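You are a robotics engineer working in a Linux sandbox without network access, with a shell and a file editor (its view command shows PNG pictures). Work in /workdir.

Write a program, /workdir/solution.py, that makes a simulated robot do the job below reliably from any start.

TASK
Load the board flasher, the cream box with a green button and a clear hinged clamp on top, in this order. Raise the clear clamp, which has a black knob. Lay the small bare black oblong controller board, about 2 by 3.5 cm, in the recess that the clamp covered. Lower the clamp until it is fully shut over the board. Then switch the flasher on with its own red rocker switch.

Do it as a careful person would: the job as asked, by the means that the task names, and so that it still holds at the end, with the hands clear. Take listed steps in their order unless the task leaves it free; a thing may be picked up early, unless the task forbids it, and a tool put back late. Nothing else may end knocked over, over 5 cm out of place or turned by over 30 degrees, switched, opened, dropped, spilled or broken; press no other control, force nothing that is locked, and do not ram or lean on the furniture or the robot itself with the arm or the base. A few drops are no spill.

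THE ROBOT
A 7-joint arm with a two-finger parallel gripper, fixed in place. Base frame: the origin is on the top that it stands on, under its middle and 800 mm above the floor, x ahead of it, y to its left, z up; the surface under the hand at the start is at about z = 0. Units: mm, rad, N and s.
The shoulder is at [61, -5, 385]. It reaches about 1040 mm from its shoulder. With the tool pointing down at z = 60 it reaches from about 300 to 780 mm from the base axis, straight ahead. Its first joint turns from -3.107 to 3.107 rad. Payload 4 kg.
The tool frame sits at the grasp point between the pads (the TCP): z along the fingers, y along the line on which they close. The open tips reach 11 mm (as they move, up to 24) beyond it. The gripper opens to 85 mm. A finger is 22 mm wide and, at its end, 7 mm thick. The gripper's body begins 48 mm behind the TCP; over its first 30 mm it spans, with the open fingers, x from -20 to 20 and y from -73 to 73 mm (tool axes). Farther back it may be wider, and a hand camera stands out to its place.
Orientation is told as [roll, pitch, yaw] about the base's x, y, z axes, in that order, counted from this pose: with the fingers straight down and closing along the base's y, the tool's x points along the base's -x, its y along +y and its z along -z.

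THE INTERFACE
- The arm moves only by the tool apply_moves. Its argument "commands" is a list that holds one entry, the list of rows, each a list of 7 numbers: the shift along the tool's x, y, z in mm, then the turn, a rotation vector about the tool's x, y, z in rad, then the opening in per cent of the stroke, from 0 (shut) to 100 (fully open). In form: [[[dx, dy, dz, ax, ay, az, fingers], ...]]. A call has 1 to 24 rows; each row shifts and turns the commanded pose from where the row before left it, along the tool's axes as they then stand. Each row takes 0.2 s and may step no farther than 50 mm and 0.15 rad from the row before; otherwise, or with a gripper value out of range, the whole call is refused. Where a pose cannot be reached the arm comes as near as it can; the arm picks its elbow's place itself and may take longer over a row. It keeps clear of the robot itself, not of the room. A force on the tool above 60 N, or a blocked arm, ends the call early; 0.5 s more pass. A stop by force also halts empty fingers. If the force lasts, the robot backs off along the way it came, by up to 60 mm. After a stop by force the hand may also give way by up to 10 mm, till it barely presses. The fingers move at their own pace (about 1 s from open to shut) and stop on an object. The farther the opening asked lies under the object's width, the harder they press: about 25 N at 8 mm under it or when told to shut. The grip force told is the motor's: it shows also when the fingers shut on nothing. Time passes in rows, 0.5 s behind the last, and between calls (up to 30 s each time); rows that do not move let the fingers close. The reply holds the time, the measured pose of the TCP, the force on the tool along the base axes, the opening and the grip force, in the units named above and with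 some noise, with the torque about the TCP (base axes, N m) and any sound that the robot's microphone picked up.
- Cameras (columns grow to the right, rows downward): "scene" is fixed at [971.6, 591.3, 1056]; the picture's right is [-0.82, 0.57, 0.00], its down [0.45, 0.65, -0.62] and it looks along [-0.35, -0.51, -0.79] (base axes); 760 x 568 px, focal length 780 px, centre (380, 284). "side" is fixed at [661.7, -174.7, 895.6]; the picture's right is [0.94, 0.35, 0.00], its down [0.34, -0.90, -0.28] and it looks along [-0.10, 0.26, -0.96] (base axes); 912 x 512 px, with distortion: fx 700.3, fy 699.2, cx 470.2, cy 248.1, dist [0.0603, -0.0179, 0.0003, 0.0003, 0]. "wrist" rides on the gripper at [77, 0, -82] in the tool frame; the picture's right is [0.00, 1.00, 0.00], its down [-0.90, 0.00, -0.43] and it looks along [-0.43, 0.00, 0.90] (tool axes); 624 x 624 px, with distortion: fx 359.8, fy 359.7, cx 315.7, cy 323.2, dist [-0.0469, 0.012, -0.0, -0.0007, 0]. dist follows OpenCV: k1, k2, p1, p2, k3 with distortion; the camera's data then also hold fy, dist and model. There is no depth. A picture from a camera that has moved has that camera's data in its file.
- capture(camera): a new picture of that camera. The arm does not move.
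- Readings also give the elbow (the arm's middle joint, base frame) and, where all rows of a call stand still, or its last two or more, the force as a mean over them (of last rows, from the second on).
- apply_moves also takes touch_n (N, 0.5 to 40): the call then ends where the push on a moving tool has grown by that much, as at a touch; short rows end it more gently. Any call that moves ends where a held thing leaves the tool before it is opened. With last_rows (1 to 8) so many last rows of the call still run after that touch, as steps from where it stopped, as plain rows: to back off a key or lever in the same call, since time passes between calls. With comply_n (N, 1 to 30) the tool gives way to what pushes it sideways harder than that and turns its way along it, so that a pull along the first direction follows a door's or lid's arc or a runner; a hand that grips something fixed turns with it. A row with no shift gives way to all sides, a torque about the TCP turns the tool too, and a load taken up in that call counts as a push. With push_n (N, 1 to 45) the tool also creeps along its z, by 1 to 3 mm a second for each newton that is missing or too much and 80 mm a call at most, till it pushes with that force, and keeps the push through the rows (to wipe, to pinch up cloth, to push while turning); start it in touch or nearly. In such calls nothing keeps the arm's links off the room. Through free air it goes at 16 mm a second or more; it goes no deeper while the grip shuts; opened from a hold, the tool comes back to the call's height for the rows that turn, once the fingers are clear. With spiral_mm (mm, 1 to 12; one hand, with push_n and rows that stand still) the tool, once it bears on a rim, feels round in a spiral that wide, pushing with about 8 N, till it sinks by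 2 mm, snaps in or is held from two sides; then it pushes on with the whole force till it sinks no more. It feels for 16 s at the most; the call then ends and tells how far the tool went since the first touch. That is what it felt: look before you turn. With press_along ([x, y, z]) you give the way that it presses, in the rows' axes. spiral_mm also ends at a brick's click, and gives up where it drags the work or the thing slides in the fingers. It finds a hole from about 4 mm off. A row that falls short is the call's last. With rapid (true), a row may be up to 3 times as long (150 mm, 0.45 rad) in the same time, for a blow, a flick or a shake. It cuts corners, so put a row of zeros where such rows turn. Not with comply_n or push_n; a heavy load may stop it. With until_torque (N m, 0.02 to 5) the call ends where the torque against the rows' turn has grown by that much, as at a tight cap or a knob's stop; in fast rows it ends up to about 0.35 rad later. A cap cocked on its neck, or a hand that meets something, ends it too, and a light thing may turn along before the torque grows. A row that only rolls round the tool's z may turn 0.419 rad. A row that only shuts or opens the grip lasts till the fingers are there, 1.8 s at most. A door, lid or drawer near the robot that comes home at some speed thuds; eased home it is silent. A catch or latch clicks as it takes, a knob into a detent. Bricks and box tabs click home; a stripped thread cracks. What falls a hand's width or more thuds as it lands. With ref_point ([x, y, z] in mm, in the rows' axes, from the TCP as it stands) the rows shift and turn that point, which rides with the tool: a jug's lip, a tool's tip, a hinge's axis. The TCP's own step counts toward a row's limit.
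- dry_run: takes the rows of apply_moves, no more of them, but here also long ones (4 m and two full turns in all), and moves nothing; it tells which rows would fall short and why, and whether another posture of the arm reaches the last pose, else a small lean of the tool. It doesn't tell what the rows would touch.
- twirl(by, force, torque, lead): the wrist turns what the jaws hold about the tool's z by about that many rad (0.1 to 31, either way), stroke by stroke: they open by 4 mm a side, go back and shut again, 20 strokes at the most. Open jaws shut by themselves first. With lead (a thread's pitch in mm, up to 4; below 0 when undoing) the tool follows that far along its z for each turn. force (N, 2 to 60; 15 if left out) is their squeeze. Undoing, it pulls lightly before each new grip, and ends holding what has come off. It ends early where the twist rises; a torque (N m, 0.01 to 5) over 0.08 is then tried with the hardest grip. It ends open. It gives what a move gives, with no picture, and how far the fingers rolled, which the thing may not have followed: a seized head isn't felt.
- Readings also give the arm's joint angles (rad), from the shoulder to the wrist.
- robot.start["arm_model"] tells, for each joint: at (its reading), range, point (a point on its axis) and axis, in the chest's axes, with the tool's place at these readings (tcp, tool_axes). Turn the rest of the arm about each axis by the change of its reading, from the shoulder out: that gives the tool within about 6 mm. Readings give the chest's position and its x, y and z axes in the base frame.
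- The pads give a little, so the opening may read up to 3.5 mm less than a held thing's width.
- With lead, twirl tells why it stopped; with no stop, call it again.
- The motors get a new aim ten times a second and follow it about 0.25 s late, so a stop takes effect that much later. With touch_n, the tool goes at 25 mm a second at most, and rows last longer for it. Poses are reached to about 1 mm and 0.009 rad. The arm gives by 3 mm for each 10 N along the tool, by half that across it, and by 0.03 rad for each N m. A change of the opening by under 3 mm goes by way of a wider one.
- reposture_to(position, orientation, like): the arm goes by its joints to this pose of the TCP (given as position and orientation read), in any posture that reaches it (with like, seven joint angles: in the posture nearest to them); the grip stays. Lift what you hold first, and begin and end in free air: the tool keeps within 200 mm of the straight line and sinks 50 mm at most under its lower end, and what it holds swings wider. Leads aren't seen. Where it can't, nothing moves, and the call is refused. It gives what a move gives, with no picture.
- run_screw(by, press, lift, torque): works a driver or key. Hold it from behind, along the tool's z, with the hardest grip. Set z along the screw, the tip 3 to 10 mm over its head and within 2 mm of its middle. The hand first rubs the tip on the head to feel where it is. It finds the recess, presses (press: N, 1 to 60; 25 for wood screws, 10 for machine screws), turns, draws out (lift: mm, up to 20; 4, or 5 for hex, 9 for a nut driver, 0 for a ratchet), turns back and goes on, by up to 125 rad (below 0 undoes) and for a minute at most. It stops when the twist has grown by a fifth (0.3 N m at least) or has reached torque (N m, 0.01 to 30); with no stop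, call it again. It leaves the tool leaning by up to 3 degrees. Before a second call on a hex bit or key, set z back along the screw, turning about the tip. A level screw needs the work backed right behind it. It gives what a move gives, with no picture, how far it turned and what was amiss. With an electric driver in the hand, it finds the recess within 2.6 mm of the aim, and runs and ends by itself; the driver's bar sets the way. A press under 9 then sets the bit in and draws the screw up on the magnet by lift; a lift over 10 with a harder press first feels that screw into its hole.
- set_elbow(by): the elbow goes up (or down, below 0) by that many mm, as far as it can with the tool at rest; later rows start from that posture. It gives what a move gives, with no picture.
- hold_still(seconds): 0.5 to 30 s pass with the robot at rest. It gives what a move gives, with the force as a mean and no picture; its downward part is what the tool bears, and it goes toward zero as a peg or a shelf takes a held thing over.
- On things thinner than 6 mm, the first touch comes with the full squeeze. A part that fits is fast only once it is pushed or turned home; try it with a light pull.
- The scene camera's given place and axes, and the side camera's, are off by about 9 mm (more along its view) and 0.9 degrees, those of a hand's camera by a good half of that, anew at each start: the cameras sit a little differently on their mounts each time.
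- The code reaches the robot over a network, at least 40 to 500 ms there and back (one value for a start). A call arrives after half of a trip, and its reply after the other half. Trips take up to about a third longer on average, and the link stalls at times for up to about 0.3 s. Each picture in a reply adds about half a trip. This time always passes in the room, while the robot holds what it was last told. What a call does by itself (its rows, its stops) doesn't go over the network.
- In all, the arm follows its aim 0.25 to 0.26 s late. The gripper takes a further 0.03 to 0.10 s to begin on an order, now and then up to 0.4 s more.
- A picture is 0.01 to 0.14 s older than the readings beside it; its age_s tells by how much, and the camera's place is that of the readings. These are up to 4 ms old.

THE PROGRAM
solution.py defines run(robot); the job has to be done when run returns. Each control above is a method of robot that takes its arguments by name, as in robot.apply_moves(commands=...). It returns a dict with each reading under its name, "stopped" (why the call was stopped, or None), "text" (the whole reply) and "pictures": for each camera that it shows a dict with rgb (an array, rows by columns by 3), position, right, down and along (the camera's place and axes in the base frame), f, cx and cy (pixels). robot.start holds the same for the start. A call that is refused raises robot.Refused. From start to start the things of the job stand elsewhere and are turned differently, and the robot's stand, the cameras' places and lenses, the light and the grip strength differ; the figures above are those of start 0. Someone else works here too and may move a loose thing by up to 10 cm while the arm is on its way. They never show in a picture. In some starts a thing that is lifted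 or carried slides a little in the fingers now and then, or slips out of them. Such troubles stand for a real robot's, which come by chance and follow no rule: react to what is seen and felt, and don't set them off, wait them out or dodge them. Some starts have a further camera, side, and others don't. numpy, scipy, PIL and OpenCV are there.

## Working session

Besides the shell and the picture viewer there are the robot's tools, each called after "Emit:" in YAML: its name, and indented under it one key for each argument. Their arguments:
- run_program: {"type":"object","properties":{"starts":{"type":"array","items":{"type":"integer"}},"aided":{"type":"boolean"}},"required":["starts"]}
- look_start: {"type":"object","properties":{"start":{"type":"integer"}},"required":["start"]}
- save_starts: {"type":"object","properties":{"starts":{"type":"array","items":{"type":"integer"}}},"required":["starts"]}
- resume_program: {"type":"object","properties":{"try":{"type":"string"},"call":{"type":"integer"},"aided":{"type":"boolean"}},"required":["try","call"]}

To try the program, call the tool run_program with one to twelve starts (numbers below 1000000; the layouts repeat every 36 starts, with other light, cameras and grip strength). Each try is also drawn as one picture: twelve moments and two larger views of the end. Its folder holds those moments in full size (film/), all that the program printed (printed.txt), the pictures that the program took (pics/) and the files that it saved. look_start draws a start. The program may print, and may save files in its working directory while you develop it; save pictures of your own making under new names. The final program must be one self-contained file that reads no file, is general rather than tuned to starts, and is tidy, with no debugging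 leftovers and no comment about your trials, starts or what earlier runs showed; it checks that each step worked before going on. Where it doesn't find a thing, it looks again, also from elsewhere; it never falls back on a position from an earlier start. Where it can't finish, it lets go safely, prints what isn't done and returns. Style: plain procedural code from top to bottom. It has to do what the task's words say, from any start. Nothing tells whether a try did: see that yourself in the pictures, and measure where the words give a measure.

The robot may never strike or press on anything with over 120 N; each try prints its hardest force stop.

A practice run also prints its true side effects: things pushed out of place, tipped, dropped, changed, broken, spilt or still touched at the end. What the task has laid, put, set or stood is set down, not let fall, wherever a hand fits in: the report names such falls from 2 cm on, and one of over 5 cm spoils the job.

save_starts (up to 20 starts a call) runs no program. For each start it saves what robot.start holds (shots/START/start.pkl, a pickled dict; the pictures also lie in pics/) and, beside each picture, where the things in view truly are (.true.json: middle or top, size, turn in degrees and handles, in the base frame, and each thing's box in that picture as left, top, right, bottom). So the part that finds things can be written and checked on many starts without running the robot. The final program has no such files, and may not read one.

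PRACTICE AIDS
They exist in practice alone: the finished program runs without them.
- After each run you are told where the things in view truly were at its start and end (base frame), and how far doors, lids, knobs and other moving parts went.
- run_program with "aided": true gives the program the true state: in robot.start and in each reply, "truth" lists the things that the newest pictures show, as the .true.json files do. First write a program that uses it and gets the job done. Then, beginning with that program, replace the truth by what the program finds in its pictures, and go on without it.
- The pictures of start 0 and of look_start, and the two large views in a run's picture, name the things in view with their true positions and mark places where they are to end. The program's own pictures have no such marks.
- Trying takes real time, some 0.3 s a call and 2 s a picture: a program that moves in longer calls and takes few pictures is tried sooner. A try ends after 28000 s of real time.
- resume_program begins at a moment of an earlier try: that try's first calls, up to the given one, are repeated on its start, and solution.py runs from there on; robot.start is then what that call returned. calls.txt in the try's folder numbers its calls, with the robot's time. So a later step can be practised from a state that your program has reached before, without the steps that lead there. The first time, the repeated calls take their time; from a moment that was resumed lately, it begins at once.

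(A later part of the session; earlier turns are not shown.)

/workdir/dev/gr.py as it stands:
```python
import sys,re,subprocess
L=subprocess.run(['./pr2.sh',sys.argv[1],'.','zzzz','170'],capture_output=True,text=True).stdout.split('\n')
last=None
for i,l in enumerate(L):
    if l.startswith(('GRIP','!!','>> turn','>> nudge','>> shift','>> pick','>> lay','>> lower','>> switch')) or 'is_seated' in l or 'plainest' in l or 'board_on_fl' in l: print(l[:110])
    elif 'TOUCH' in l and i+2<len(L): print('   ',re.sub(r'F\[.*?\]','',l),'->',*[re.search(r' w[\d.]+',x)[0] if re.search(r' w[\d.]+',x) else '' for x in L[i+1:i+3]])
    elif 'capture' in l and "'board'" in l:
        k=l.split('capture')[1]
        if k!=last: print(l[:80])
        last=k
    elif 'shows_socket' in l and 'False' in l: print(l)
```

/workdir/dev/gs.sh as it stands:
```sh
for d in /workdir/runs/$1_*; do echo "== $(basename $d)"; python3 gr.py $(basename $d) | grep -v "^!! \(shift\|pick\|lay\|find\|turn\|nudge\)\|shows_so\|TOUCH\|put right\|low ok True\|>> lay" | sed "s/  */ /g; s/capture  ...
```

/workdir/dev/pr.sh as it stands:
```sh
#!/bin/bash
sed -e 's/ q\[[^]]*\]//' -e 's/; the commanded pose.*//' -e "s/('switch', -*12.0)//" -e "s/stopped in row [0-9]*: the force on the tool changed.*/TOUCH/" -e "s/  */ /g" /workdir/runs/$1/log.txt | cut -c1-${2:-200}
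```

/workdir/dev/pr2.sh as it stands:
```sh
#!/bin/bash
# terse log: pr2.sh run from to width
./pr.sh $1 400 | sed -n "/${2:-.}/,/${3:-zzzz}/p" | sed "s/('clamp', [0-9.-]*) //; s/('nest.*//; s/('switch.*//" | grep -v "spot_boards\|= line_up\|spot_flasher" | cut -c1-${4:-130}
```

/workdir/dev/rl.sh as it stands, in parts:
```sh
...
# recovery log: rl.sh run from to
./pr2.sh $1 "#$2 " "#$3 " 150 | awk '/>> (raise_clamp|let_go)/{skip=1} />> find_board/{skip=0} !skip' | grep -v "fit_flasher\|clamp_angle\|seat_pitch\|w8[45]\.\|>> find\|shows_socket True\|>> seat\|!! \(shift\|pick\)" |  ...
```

Emit:
run_program:
  starts: [21,3,8,5,20]
  aided: true

```text
start 21: the program ran to its end; ended at 680 s after 278 calls; force stops 0; side effects: controller was dropped, not set down; controller board was let fall 6 cm into its place; picture: runs/024_start21/film.png
truly, at the start (base frame, mm): flasher clamp middle [719.0, 8.0, 57.0], turned to -0.0 degrees (shut 0.0, open 105.0); controller board middle [499.0, -21.0, 7.0], turned -138.0 degrees; flasher nest top [719.0, 7.0, 45.0], turned 1.0 degrees; flasher switch middle [696.0, -67.0, 25.0], turned to -12.0 degrees (shut -12.0, open 12.0); cable middle [530.0, 88.0, 6.0], turned to -0.0 degrees (shut -55.0, open 55.0); white ribbon cable middle [548.0, 71.0, 6.0], turned -45.0 degrees; cable middle [512.0, 105.0, 6.0], turned to -0.0 degrees (shut -55.0, open 55.0); cable middle [566.0, 54.0, 6.0], turned to 0.0 degrees (shut -55.0, open 55.0); cable middle [503.0, 126.0, 5.0], turned to -0.0 degrees (shut -55.0, open 55.0); cable middle [572.0, 128.0, 6.0], turned to -0.0 degrees (shut -55.0, open 55.0); white ribbon cable middle [588.0, 110.0, 6.0], turned -45.0 degrees; cable middle [524.0, 145.0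, 5.0], turned to -0.0 degrees (shut -55.0, open 55.0); rainbow ribbon cable middle [480.0, 108.0, 5.0], turned -45.0 degrees; cable middle [554.0, 146.0, 6.0], turned to -0.0 degrees (shut -55.0, open 55.0); cable middle [486.0, 46.0, 6.0], turned to -0.0 degrees (shut -55.0, open 55.0); white ribbon cable middle [503.0, 28.0, 6.0], turned -45.0 degrees
truly, at the end (base frame, mm): flasher clamp middle [726.0, 65.0, 95.0], turned to 105.0 degrees (shut 0.0, open 105.0); controller board middle [656.0, 65.0, 1.0], turned -125.0 degrees; flasher nest top [723.0, 12.0, 45.0], turned -4.0 degrees; flasher switch middle [694.0, -60.0, 25.0], turned to -12.0 degrees (shut -12.0, open 12.0); flash button middle [777.0, -12.0, 47.0], slid to -0.0 (shut 0.0, open 3.0); board flasher middle [743.0, 5.0, 31.0], turned -4.0 degrees; cable middle [606.0, 93.0, 6.0], turned to 0.0 degrees (shut -55.0, open 55.0); cable middle [566.0, 54.0, 6.0], turned to 0.0 degrees (shut -55.0, open 55.0); white ribbon cable middle [588.0, 111.0, 6.0], turned -45.0 degrees; white ribbon cable middle [548.0, 72.0, 6.0], turned -45.0 degrees; bag of audio jacks middle [647.0, 175.0, 8.0], turned -45.0 degrees; cable middle [572.0, 128.0, 6.0], turned to -0.0 degrees (shut -55.0, open 55.0); keycap puller middle [651.0, -149.0, 8.0], turned -37.0 degrees; cable middle [521.0, 11.0, 6.0], turned to 0.0 degrees (shut -55.0, open 55.0); cable middle [530.0, 88.0, 6.0], turned to -0.0 degrees (shut -55.0, open 55.0); cable middle [554.0, 147.0, 6.0], turned to -0.0 degrees (shut -55.0, open 55.0)
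truly, parts that move: flasher clamp turns from 0 (shut) to 105 (open) degrees: -0 at the start, -0 to 105 on the way, 105 at the end; flasher switch turns from -12 (shut) to 12 (open) degrees: -12 at the start, -12 to -12 on the way, -12 at the end; cable turns from -55 (shut) to 55 (open) degrees: -0 at the start, -0 to -0 on the way, -0 at the end; cable turns from -55 (shut) to 55 (open) degrees: -0 at the start, -0 to -0 on the way, 0 at the end; cable turns from -55 (shut) to 55 (open) degrees: 0 at the start, 0 to 0 on the way, 0 at the end; cable turns from -55 (shut) to 55 (open) degrees: -0 at the start, -0 to -0 on the way, -0 at the end; cable turns from -55 (shut) to 55 (open) degrees: -0 at the start, -0 to -0 on the way, 0 at the end; cable turns from -55 (shut) to 55 (open) degrees: -0 at the start, -0 to -0 on the way, -0 at the end

start 3: the program ran to its end; ended at 308 s after 140 calls; force stops 0; side effects: none; picture: runs/024_start3/film.png
truly, at the start (base frame, mm): flasher clamp middle [793.0, -4.0, 57.0], turned to -0.0 degrees (shut 0.0, open 105.0); controller board middle [480.0, 55.0, 9.0], turned -45.0 degrees; flasher nest top [794.0, -4.0, 45.0], turned 76.0 degrees; flasher switch middle [859.0, -46.0, 25.0], turned to -12.0 degrees (shut -12.0, open 12.0); test key a middle [526.0, -206.0, 44.0], slid to -0.0 (shut 0.0, open 4.0); test key s middle [546.0, -226.0, 44.0], slid to -0.0 (shut 0.0, open 4.0); test key d middle [566.0, -246.0, 44.0], slid to -0.0 (shut 0.0, open 4.0); cross screwdriver middle [502.0, -148.0, 15.0], turned 43.0 degrees; key tester switch middle [503.0, -221.0, 21.0], turned to -12.0 degrees (shut -12.0, open 12.0); test key f middle [586.0, -266.0, 44.0], slid to -0.0 (shut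 0.0, open 4.0); key tester middle [575.0, -217.0, 20.0], turned -45.0 degrees; block battery middle [626.0, -215.0, 31.0], turned -45.0 degrees; keycap puller middle [651.0, -149.0, 8.0], turned -37.0 degrees; cable middle [521.0, 10.0, 6.0], turned to 0.0 degrees (shut -55.0, open 55.0); wrapped base plate middle [381.0, -41.0, 9.0], turned -45.0 degrees; white ribbon cable middle [503.0, 28.0, 6.0], turned -45.0 degrees
truly, at the end (base frame, mm): flasher clamp middle [745.0, 8.0, 96.0], turned to 100.8 degrees (shut 0.0, open 105.0); controller board middle [777.0, -18.0, 51.0], turned 110.0 degrees; flasher nest top [793.0, -5.0, 45.0], turned 75.0 degrees; flasher switch middle [857.0, -48.0, 25.0], turned to -12.0 degrees (shut -12.0, open 12.0); flash button middle [827.0, 43.0, 47.0], slid to -0.0 (shut 0.0, open 3.0); board flasher middle [803.0, 13.0, 31.0], turned 75.0 degrees; board flasher cord middle [859.0, 135.0, 17.0]; label printer switch middle [883.0, -138.0, 31.0], turned to -12.0 degrees (shut -12.0, open 12.0); trackball middle [785.0, -162.0, 21.0], turned -45.0 degrees; ball rest ring middle [785.0, -162.0, 4.0], turned -45.0 degrees; label printer lid middle [982.0, -92.0, 82.0], turned to -0.0 degrees (shut 0.0, open 105.0); label printer middle [953.0, -122.0, 39.0], turned -45.0 degrees; print button middle [949.0, -168.0, 80.0], slid to -0.0 (shut 0.0, open 3.0); keycap puller middle [651.0, -149.0, 8.0], turned -37.0 degrees; cable middle [606.0, 92.0, 6.0], turned to 0.0 degrees (shut -55.0, open 55.0); bag of audio jacks middle [647.0, 175.0, 8.0], turned -45.0 degrees
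truly, parts that move: flasher clamp turns from 0 (shut) to 105 (open) degrees: -0 at the start, -0 to 105 on the way, 100.8 at the end; flasher switch turns from -12 (shut) to 12 (open) degrees: -12 at the start, -12 to -12 on the way, -12 at the end; test key a slides from 0 (shut) to 4 (open) mm: -0 at the start, -0 to -0 on the way, -0 at the end; test key s slides from 0 (shut) to 4 (open) mm: -0 at the start, -0 to -0 on the way, -0 at the end; test key d slides from 0 (shut) to 4 (open) mm: -0 at the start, -0 to -0 on the way, -0 at the end; key tester switch turns from -12 (shut) to 12 (open) degrees: -12 at the start, -12 to -12 on the way, -12 at the end; test key f slides from 0 (shut) to 4 (open) mm: -0 at the start, -0 to -0 on the way, -0 at the end; cable turns from -55 (shut) to 55 (open) degrees: 0 at the start, 0 to 0 on the way, 0 at the end

start 8: the program ran to its end; ended at 562 s after 220 calls; force stops 0; side effects: none; picture: runs/024_start8/film.png
truly, at the start (base frame, mm): flasher clamp middle [842.0, 87.0, 57.0], turned to -0.0 degrees (shut 0.0, open 105.0); controller board middle [547.0, -71.0, 7.0], turned 128.0 degrees; flasher nest top [842.0, 86.0, 45.0], turned -31.0 degrees; flasher switch middle [783.0, 36.0, 25.0], turned to -12.0 degrees (shut -12.0, open 12.0); wrapped holder board middle [487.0, 211.0, 7.0], turned -45.0 degrees; desk mat middle [477.0, 194.0, 3.0], turned -45.0 degrees; sensor chip middle [498.0, 140.0, 12.0], turned -50.0 degrees; sensor lens middle [514.0, 153.0, 12.0], turned -51.0 degrees; bag of rubber pads middle [426.0, 164.0, 7.0], turned -45.0 degrees; sensor box lid middle [558.0, 165.0, 18.0], turned to 160.1 degrees (shut 0.0, open 182.0); bag with audio cable middle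 [359.0, 257.0, 11.0], turned -45.0 degrees; sensor box middle [516.0, 131.0, 9.0], turned -51.0 degrees; flattened mat sleeve middle [413.0, 154.0, 0.0], turned -45.0 degrees; round sensor board middle [524.0, 123.0, 11.0], turned -51.0 degrees; bag of screws middle [545.0, 276.0, 9.0], turned -45.0 degrees; controller box lid middle [477.0, 100.0, 8.0], turned to 180.3 degrees (shut 0.0, open 182.0)
truly, at the end (base frame, mm): flasher clamp middle [865.0, 125.0, 97.0], turned to 93.0 degrees (shut 0.0, open 105.0); controller board middle [812.0, 64.0, 49.0], turned -7.0 degrees; flasher nest top [842.0, 87.0, 45.0], turned -31.0 degrees; flasher switch middle [783.0, 38.0, 25.0], turned to -12.0 degrees (shut -12.0, open 12.0); flash button middle [879.0, 41.0, 47.0], slid to -0.0 (shut 0.0, open 3.0); board flasher middle [857.0, 72.0, 31.0], turned -31.0 degrees; bag of audio jacks middle [682.0, 139.0, 8.0], turned -45.0 degrees; board flasher plug middle [1037.0, 146.0, 88.0], turned -45.0 degrees; board flasher cord middle [962.0, 176.0, 10.0]; cable middle [641.0, 57.0, 6.0], turned to 0.0 degrees (shut -55.0, open 55.0); white ribbon cable middle [624.0, 75.0, 6.0], turned -45.0 degrees; cable middle [607.0, 92.0, 6.0], turned to -0.0 degrees (shut -55.0, open 55.0); bag of diodes middle [635.0, 189.0, 9.0], turned -45.0 degrees; cable middle [602.0, 18.0, 6.0], turned to 0.0 degrees (shut -55.0, open 55.0); cable middle [590.0, 111.0, 6.0], turned to -0.0 degrees (shut -55.0, open 55.0); label printer lid middle [1018.0, -128.0, 82.0], turned to -0.0 degrees (shut 0.0, open 105.0)
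truly, parts that move: flasher clamp turns from 0 (shut) to 105 (open) degrees: -0 at the start, -0 to 93.7 on the way, 93 at the end; flasher switch turns from -12 (shut) to 12 (open) degrees: -12 at the start, -12 to -12 on the way, -12 at the end; sensor box lid turns from 0 (shut) to 182 (open) degrees: 160.1 at the start, 160.1 to 160.1 on the way, 160.1 at the end; controller box lid turns from 0 (shut) to 182 (open) degrees: 180.3 at the start, 180.3 to 180.3 on the way, 180.3 at the end; flash button slides from 0 (shut) to 3 (open) mm: -0 at the start, -0 to -0 on the way, -0 at the end; cable turns from -55 (shut) to 55 (open) degrees: 0 at the start, 0 to 0 on the way, 0 at the end; cable turns from -55 (shut) to 55 (open) degrees: -0 at the start, -0 to -0 on the way, -0 at the end; cable turns from -55 (shut) to 55 (open) degrees: -0 at the start, -0 to -0 on the way, -0 at the end

start 5: the program ran to its end; ended at 530 s after 200 calls; force stops 0; side effects: none; picture: runs/024_start5/film.png
truly, at the start (base frame, mm): flasher clamp middle [846.0, 85.0, 57.0], turned to -0.0 degrees (shut 0.0, open 105.0); controller board middle [535.0, -63.0, 7.0], turned 23.0 degrees; flasher nest top [846.0, 85.0, 45.0], turned -60.0 degrees; flasher switch middle [770.0, 69.0, 25.0], turned to -12.0 degrees (shut -12.0, open 12.0); test key a middle [561.0, -242.0, 44.0], slid to -0.0 (shut 0.0, open 4.0); test key s middle [581.0, -262.0, 44.0], slid to -0.0 (shut 0.0, open 4.0); test key d middle [601.0, -281.0, 44.0], slid to -0.0 (shut 0.0, open 4.0); key tester switch middle [538.0, -256.0, 21.0], turned to -12.0 degrees (shut -12.0, open 12.0); test key f middle [621.0, -301.0, 44.0], slid to -0.0 (shut 0.0, open 4.0); cross screwdriver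 middle [537.0, -184.0, 15.0], turned 43.0 degrees; key tester middle [610.0, -252.0, 20.0], turned -45.0 degrees; block battery middle [662.0, -251.0, 31.0], turned -45.0 degrees; wrapped base plate middle [416.0, -76.0, 9.0], turned -45.0 degrees; keycap puller middle [686.0, -185.0, 8.0], turned -37.0 degrees; brown key switch middle [647.0, -389.0, 12.0], turned -39.0 degrees; brown key switch middle [663.0, -376.0, 12.0], turned -169.0 degrees
truly, at the end (base frame, mm): flasher clamp middle [885.0, 108.0, 97.0], turned to 93.6 degrees (shut 0.0, open 105.0); controller board middle [834.0, 64.0, 50.0], turned -37.0 degrees; flasher nest top [846.0, 85.0, 45.0], turned -60.0 degrees; flasher switch middle [770.0, 70.0, 25.0], turned to -12.0 degrees (shut -12.0, open 12.0); flash button middle [856.0, 28.0, 47.0], slid to -0.0 (shut 0.0, open 3.0); board flasher middle [851.0, 65.0, 31.0], turned -60.0 degrees; board flasher cord middle [959.0, 146.0, 9.0]; board flasher plug middle [1037.0, 146.0, 88.0], turned -45.0 degrees; bag of audio jacks middle [682.0, 139.0, 8.0], turned -45.0 degrees; cable middle [641.0, 57.0, 6.0], turned to 0.0 degrees (shut -55.0, open 55.0); white ribbon cable middle [624.0, 75.0, 6.0], turned -45.0 degrees; label printer lid middle [1018.0, -128.0, 82.0], turned to -0.0 degrees (shut 0.0, open 105.0); bag of diodes middle [635.0, 189.0, 9.0], turned -45.0 degrees; cable middle [607.0, 92.0, 6.0], turned to -0.0 degrees (shut -55.0, open 55.0); label printer switch middle [919.0, -173.0, 31.0], turned to -12.0 degrees (shut -12.0, open 12.0); cable middle [602.0, 18.0, 6.0], turned to 0.0 degrees (shut -55.0, open 55.0)
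truly, parts that move: flasher clamp turns from 0 (shut) to 105 (open) degrees: -0 at the start, -0 to 94.6 on the way, 93.6 at the end; flasher switch turns from -12 (shut) to 12 (open) degrees: -12 at the start, -12 to -11.9 on the way, -12 at the end; test key a slides from 0 (shut) to 4 (open) mm: -0 at the start, -0 to -0 on the way, -0 at the end; test key s slides from 0 (shut) to 4 (open) mm: -0 at the start, -0 to -0 on the way, -0 at the end; test key d slides from 0 (shut) to 4 (open) mm: -0 at the start, -0 to -0 on the way, -0 at the end; key tester switch turns from -12 (shut) to 12 (open) degrees: -12 at the start, -12 to -12 on the way, -12 at the end; test key f slides from 0 (shut) to 4 (open) mm: -0 at the start, -0 to -0 on the way, -0 at the end; cable turns from -55 (shut) to 55 (open) degrees: 0 at the start, 0 to 0 on the way, 0 at the end

start 20: the program ran to its end; ended at 438 s after 188 calls; force stops 0; side effects: controller board was let fall 4 cm into its place; picture: runs/024_start20/film.png
truly, at the start (base frame, mm): flasher clamp middle [833.0, -67.0, 57.0], turned to -0.0 degrees (shut 0.0, open 105.0); controller board middle [502.0, -24.0, 7.0], turned 35.0 degrees; flasher nest top [834.0, -68.0, 45.0], turned 43.0 degrees; flasher switch middle [865.0, -139.0, 25.0], turned to -12.0 degrees (shut -12.0, open 12.0); sensor box lid middle [558.0, 165.0, 18.0], turned to 160.1 degrees (shut 0.0, open 182.0); sensor lens middle [514.0, 153.0, 12.0], turned -51.0 degrees; sensor chip middle [498.0, 140.0, 12.0], turned -50.0 degrees; wrapped holder board middle [487.0, 211.0, 7.0], turned -45.0 degrees; round sensor board middle [524.0, 123.0, 11.0], turned -51.0 degrees; sensor box middle [516.0, 132.0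, 9.0], turned -51.0 degrees; desk mat middle [477.0, 195.0, 3.0], turned -45.0 degrees; bag of screws middle [545.0, 276.0, 9.0], turned -45.0 degrees; bag of thumb boards middle [591.0, 234.0, 7.0], turned -45.0 degrees; controller box lid middle [477.0, 100.0, 8.0], turned to 180.3 degrees (shut 0.0, open 182.0); bag of rubber pads middle [426.0, 164.0, 7.0], turned -45.0 degrees; cable middle [581.0, 130.0, 5.0], turned to -0.0 degrees (shut -55.0, open 55.0)
truly, at the end (base frame, mm): flasher clamp middle [799.0, -30.0, 96.0], turned to 102.7 degrees (shut 0.0, open 105.0); controller board middle [819.0, -76.0, 50.0], turned 21.0 degrees; flasher nest top [834.0, -68.0, 45.0], turned 42.0 degrees; flasher switch middle [865.0, -139.0, 25.0], turned to -12.0 degrees (shut -12.0, open 12.0); flash button middle [888.0, -46.0, 47.0], slid to -0.0 (shut 0.0, open 3.0); board flasher middle [852.0, -58.0, 31.0], turned 42.0 degrees; label printer switch middle [919.0, -173.0, 31.0], turned to -12.0 degrees (shut -12.0, open 12.0); trackball middle [820.0, -198.0, 21.0], turned -45.0 degrees; ball rest ring middle [820.0, -198.0, 4.0], turned -45.0 degrees; label printer lid middle [1018.0, -127.0, 82.0], turned to -0.0 degrees (shut 0.0, open 105.0); print button middle [984.0, -203.0, 80.0], slid to -0.0 (shut 0.0, open 3.0); label printer middle [988.0, -157.0, 39.0], turned -45.0 degrees; board flasher cord middle [912.0, 106.0, 9.0]; keycap puller middle [686.0, -185.0, 8.0], turned -37.0 degrees; case screw middle [796.0, -266.0, 7.0], turned 25.0 degrees; number keycap middle [900.0, -277.0, 22.0], turned -45.0 degrees
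truly, parts that move: flasher clamp turns from 0 (shut) to 105 (open) degrees: -0 at the start, -0 to 102.8 on the way, 102.7 at the end; flasher switch turns from -12 (shut) to 12 (open) degrees: -12 at the start, -12 to -12 on the way, -12 at the end; sensor box lid turns from 0 (shut) to 182 (open) degrees: 160.1 at the start, 160.1 to 160.1 on the way, 160.1 at the end; controller box lid turns from 0 (shut) to 182 (open) degrees: 180.3 at the start, 180.3 to 180.3 on the way, 180.3 at the end; cable turns from -55 (shut) to 55 (open) degrees: -0 at the start, -0 to -0 on the way, 0 at the end; flash button slides from 0 (shut) to 3 (open) mm: -0 at the start, -0 to -0 on the way, -0 at the end; cable turns from -55 (shut) to 55 (open) degrees: 0 at the start, 0 to 0 on the way, 0 at the end; cable turns from -55 (shut) to 55 (open) degrees: 0 at the start, 0 to 0 on the way, 0 at the end
```

```bash
cd /workdir/dev; sed -i 's/s\/  \*\/ \/g;/s\/  *\/ \/g; s\/!! seat_board\/!\/; s\/the board \/\/; s\/stopped in row [0-9]*: the held thing \/\/; s\/_board\/\/;/' gs.sh; bash gs.sh 024 | cut -c1-1100
```

```text
== 024_start20
 #1  35, 0, [502, -24, 7] ;>> pick; #44  36, 1, [503, -24, 30] ;
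GRIP dropped at [-66.92 -1.92 100.35]; #51  97, 0, [722, -98, 2] ;>> pick; #54  129, 0, [709, -40, 2] ;! is not in the fingers;>> shift; #90  88, 0, [685, -8, 2] ;>> pick; #107  90, 0, [684, -7, 25] ;
GRIP dropped at [-34.1 2.99 99.89]; #114  80, 0, [775, -137, 2] ;>> pick; #123  80, 0, [776, -138, 23] ;
GRIP dropped at [-81.88 -1.59 99.89]; #130  -163, 0, [690, -80, 2] ;>> pick; #140  -163, 0, [692, -81, 27] ;
GRIP dropped at [-57.43 0.01 99.89]; #147  -35, 0, [669, -89, 2] ;>> pick;! left the tool; #166  -34, 0, [668, -89, 2] ;>> pick; #184  -34, 0, [667, -88, 25] ;
GRIP dropped at [-18.22 7.51 99.91];
== 024_start21
 #1  -138, 0, [499, -21, 7] ;>> pick;! left the tool; #51  -142, 0, [499, -23, 7] ;>> pick; #67  -142, 0, [497, -24, 30] ;
GRIP dropped at [-36.71 7.83 99.47]; #75  42, 8, [685, -5, 48] ;>> shift;! left the tool; #91  46, 8, [688, -4, 49] ;>> shift; #121  62, 0, [589, -42, 2] ;>> pick; #138  61, 0, [587, -42, 25] ;
GRIP dropped at [-13.03 10.76 99.48]; #145  -2, 10, [712, 8, 50] ;>> pick;! is not in the fingers; #158  1, 2, [718, 8, 48] ;>> pick; #174  1, 1, [718, 7, 70] ;
GRIP dropped at [ 0.13 18.66 99.66]; #181  27, 0, [718, 12, 50] ;>> shift; #201  86, 0, [587, -40, 2] ;>> pick; #220  86, 0, [587, -39, 24] ;! left the tool; #225  133, 0, [639, 66, 2] ;>> pick; #241  133, 0, [640, 66, 25] ;
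GRIP dropped at [-68.16 -0.02 99.36]; #248  4, 11, [630, 62, 6] ;>> pick;>> pick; #274  3, 11, [631, 62, 29] ;
GRIP dropped at [-59.63 1.77 99.41];
== 024_start3
 #1  -45, 0, [480, 55, 9] ;>> pick; #43  -45, 0, [480, 55, 32] ;
GRIP dropped at [-22.1 4.4 100.25]; #50  -13, 0, [782, -20, 50] ;>> shift; #73  135, 0, [650, 23, 2] ;>> pick; #88  135, 0, [650, 23, 26] ;
GRIP dropped at [-32.69 1.18 100.49]; #95  63, 0, [775, -40, 47] ;>> pick; #104  63, 0, [775, -41, 68] ;
GRIP dropped at [-18.12 10.48 100.49]; #111  71, 10, [781, -26, 49] ;>> pick; #119  71, 11, [782, -26, 71] ;
GRIP dropped at [-26.58 12.75 100.49]; #126  64, 11, [783, -23, 50] ;>> pick; #136  64, 11, [782, -22, 72] ;
GRIP dropped at [-11.25 10.39 100.49];
== 024_start5
 #1  23, 0, [535, -63, 7] ;>> pick; #41  23, 1, [534, -62, 30] ;! left the tool; #47  -12, 0, [674, -6, 2] ;>> pick; #63  -12, 0, [674, -6, 25] ;
GRIP dropped at [ -9.84 -95.62 99.95]; #71  87, 0, [734, 5, 2] ;>> pick; #80  86, 0, [733, 5, 24] ;
GRIP dropped at [ 2.79 -74.45 99.95]; #87  21, 173, [728, -15, 1] ;>> shift;! left the tool; #102  -84, 173, [688, -37, 1] ;>> shift;>> turn_over; #127  -93, 173, [735, -40, 1] ; #146  88, 0, [733, -40, 2] ;>> pick; #161  87, 0, [733, -40, 24] ;
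GRIP dropped at [ 7.45 -17.98 99.92]; #169  -45, 0, [832, 60, 50] ;>> pick; #179  -46, 1, [832, 60, 72] ;
GRIP dropped at [ 12.48 -11.77 101.22]; #187  -45, 0, [834, 62, 50] ;>> pick; #196  -45, 1, [834, 62, 72] ;
GRIP dropped at [ 12.07 -9.1 100.92];
== 024_start8
 #1  128, 0, [547, -71, 7] ;>> pick; #39  129, 0, [547, -71, 31] ;
GRIP dropped at [-12.87 -12.8 100.51]; #47  -175, 173, [851, 73, 49] ;>> shift;>> turn_over; #64  -94, 173, [713, -44, 1] ; #83  83, 0, [710, -44, 2] ;>> pick; #98  83, 0, [711, -44, 25] ;
GRIP dropped at [-16.92 -48.35 100.36]; #105  15, 0, [804, 43, 47] ;>> pick; #114  15, 2, [804, 43, 70] ;
GRIP dropped at [ -6.03 -3.17 104.85]; #121  -43, 0, [834, 86, 50] ;>> pick; #130  -43, 10, [835, 85, 72] ;!! board_in_hand the fingers do not hold the board's socket;! the fingers do not hold the board's socket; #139  127, 0, [545, -71, 7] ;>> pick; #153  128, 0, [545, -71, 30] ;
GRIP dropped at [-45.53 -70.73 100.26]; #160  47, 173, [716, 35, 1] ;>> shift;>> turn_over; #182  -94, 173, [712, -43, 1] ; #201  84, 0, [710, -43, 2] ;>> pick; #216  83, 0, [711, -42, 25] ;
GRIP dropped at [-11.24 -29.52 100.29];
```

```bash
cd /workdir/dev; for r in 024_start21 024_start20 024_start5; do echo == $r; ./pr2.sh $r . zzzz 150 | grep -B5 "^ #.*left the tool\|! pick_board the board is not in" | grep -v "^!!\|>>" | sed 's/ t[0-9.]* / /; s/stopped in //'; done
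```

```text
== 024_start21
 #41 [510.2, -33.5, 43.2] [-0.002, -0.064, -0.836] F[0.15, -0.28, -0.05] w14.5 
 #42 [510.3, -33.1, 41.3] [0.002, -0.072, -0.831] F[-0.49, 0.16, -0.2] w14.5 
 #43 [511.8, -33.6, 30.9] [0.002, -0.072, -0.831] F[0.8, -0.4, 1.5] w14.5 TOUCH
 #44 [512.0, -33.5, 30.6] [0.002, -0.072, -0.831] F[-0.38, 0.24, 3.0] w14.5 
 #45 [512.5, -33.1, 31.2] [0.002, -0.072, -0.831] F[-0.08, 0.23, 3.66] w8.7 
 #46 [512.8, -33.3, 56.0] [0.0, -0.072, -0.831] F[0.1, -0.4, -0.4] w0.0 row 3: the held thing left the tool
--
 #81 [677.7, -0.5, 80.2] [-0.091, 0.178, 2.28] F[0.02, -0.33, -0.77] w22.9 
 #82 [677.8, -0.4, 82.3] [-0.091, 0.178, 2.28] F[0.1, 0.23, -0.05] w22.9 
 #83 [678.4, 0.2, 69.1] [-0.091, 0.178, 2.28] F[-0.1, 0.2, -0.1] w22.9 TOUCH
 #84 [679.2, 0.3, 69.0] [-0.093, 0.178, 2.28] F[-1.21, -0.37, 3.59] w22.9 
 #85 [679.6, -0.5, 74.5] [-0.098, 0.18, 2.279] F[0.94, 0.05, 5.42] w0.1 
 #86 [680.3, -0.0, 82.3] [-0.098, 0.181, 2.279] F[0.6, 0.2, 1.2] w0.1 row 3: the held thing left the tool
--
 #148 [716.6, 25.3, 82.4] [0.187, -0.073, 1.518] F[-0.13, 0.12, 0.34] w13.3 
 #149 [718.2, 24.6, 74.0] [0.187, -0.073, 1.518] F[-0.7, 0.2, 1.7] w13.3 TOUCH
 #150 [718.6, 24.6, 73.7] [0.187, -0.073, 1.518] F[-0.96, 0.02, 2.67] w13.3 
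 #151 [718.4, 25.3, 74.2] [0.185, -0.073, 1.518] F[-0.51, 0.8, 5.12] w0.0 
 #152 [718.1, 23.6, 95.6] [0.185, -0.073, 1.518] F[0.0, -0.3, -0.5] w0.0 
--
 #220 capture ('board', 86.0, 0, [587.0, -39.0, 24.0], [22.0, 27.0]) 
 = fit_board ([587.69 -39.56 23.94] rpy [ 0.3 0.1 86.4] 0.892)
 = board_in_hand [19.45 0.21 23.09] rpy [176.4 -0.2 -89.9]
GRIP low ok True
 #221 [676.5, 4.9, 97.8] [-0.023, -0.103, 2.016] F[0.2, 0.0, 1.2] w0.0 row 13: the held thing left the tool
== 024_start20
 #56 [703.0, -80.4, 28.6] [0.825, -0.108, -2.742] F[-0.3, -0.09, 0.25] w13.9 
 #57 [701.7, -79.5, 26.8] [0.825, -0.108, -2.742] F[-0.7, 1.1, 1.4] w13.7 TOUCH
 #58 [701.5, -79.5, 26.0] [0.825, -0.106, -2.742] F[-0.42, 1.21, 2.8] w13.7 
 #59 [701.0, -80.8, 20.7] [0.825, -0.106, -2.742] F[-0.25, -0.1, 0.5] w0.0 
 #60 [700.6, -80.5, 43.8] [0.824, -0.106, -2.742] F[0.2, 0.0, -0.2] w0.0 
--
 = fit_board ([668.64 -88.42 0.69] rpy [ 0.9 4.6 -34.8] 0.796)
 #156 [676.1, -80.9, 36.8] [0.078, 0.218, 0.977] F[0.13, 0.27, -0.41] w13.6 
 #157 [676.6, -81.0, 28.1] [0.077, 0.218, 0.977] F[0.8, -0.2, 1.5] w13.6 TOUCH
 #158 [676.4, -81.2, 27.7] [0.077, 0.218, 0.977] F[-0.54, 0.24, 2.66] w13.6 
 #159 [678.2, -81.0, 29.7] [0.076, 0.22, 0.979] F[1.44, 0.01, 5.18] w0.0 
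 #160 [676.6, -82.8, 37.5] [0.073, 0.218, 0.977] F[0.6, 0.1, 1.7] w0.0 row 3: the held thing left the tool
== 024_start5
 #41 capture ('board', 23.0, 1, [534.0, -62.0, 30.0], [27.0, 32.0]) 
 = fit_board ([533.98 -62.88 29.67] rpy [ 0. 0.4 23. ] 0.819)
 = board_in_hand [19.46 0.46 21.95] rpy [167.9 -0.1 -89.7]
GRIP low ok True
 #42 [771.2, 54.6, 98.3] [-0.029, -0.225, 0.925] F[-0.3, -0.2, -0.1] w0.2 row 14: the held thing left the tool
--
 #93 [730.1, -22.2, 38.5] [-0.003, 0.088, -1.211] F[0.05, 0.09, -0.2] w22.4 
 #94 [730.0, -21.5, 25.0] [-0.003, 0.088, -1.211] F[-0.3, 0.1, -0.6] w22.4 TOUCH
 #95 [730.3, -21.4, 24.9] [-0.001, 0.088, -1.211] F[-1.35, 0.38, 3.6] w22.4 
 #96 [731.1, -21.9, 25.0] [0.002, 0.088, -1.213] F[-0.07, 0.07, 3.95] w18.1 
 #97 [729.7, -21.2, 47.8] [-0.002, 0.089, -1.211] F[0.1, -0.2, 0.6] w18.1 
 #98 [670.3, -43.7, 34.6] [0.002, 0.087, 3.082] F[-0.22, 0.4, -2.5] w0.0 row 22: the held thing left the tool
```

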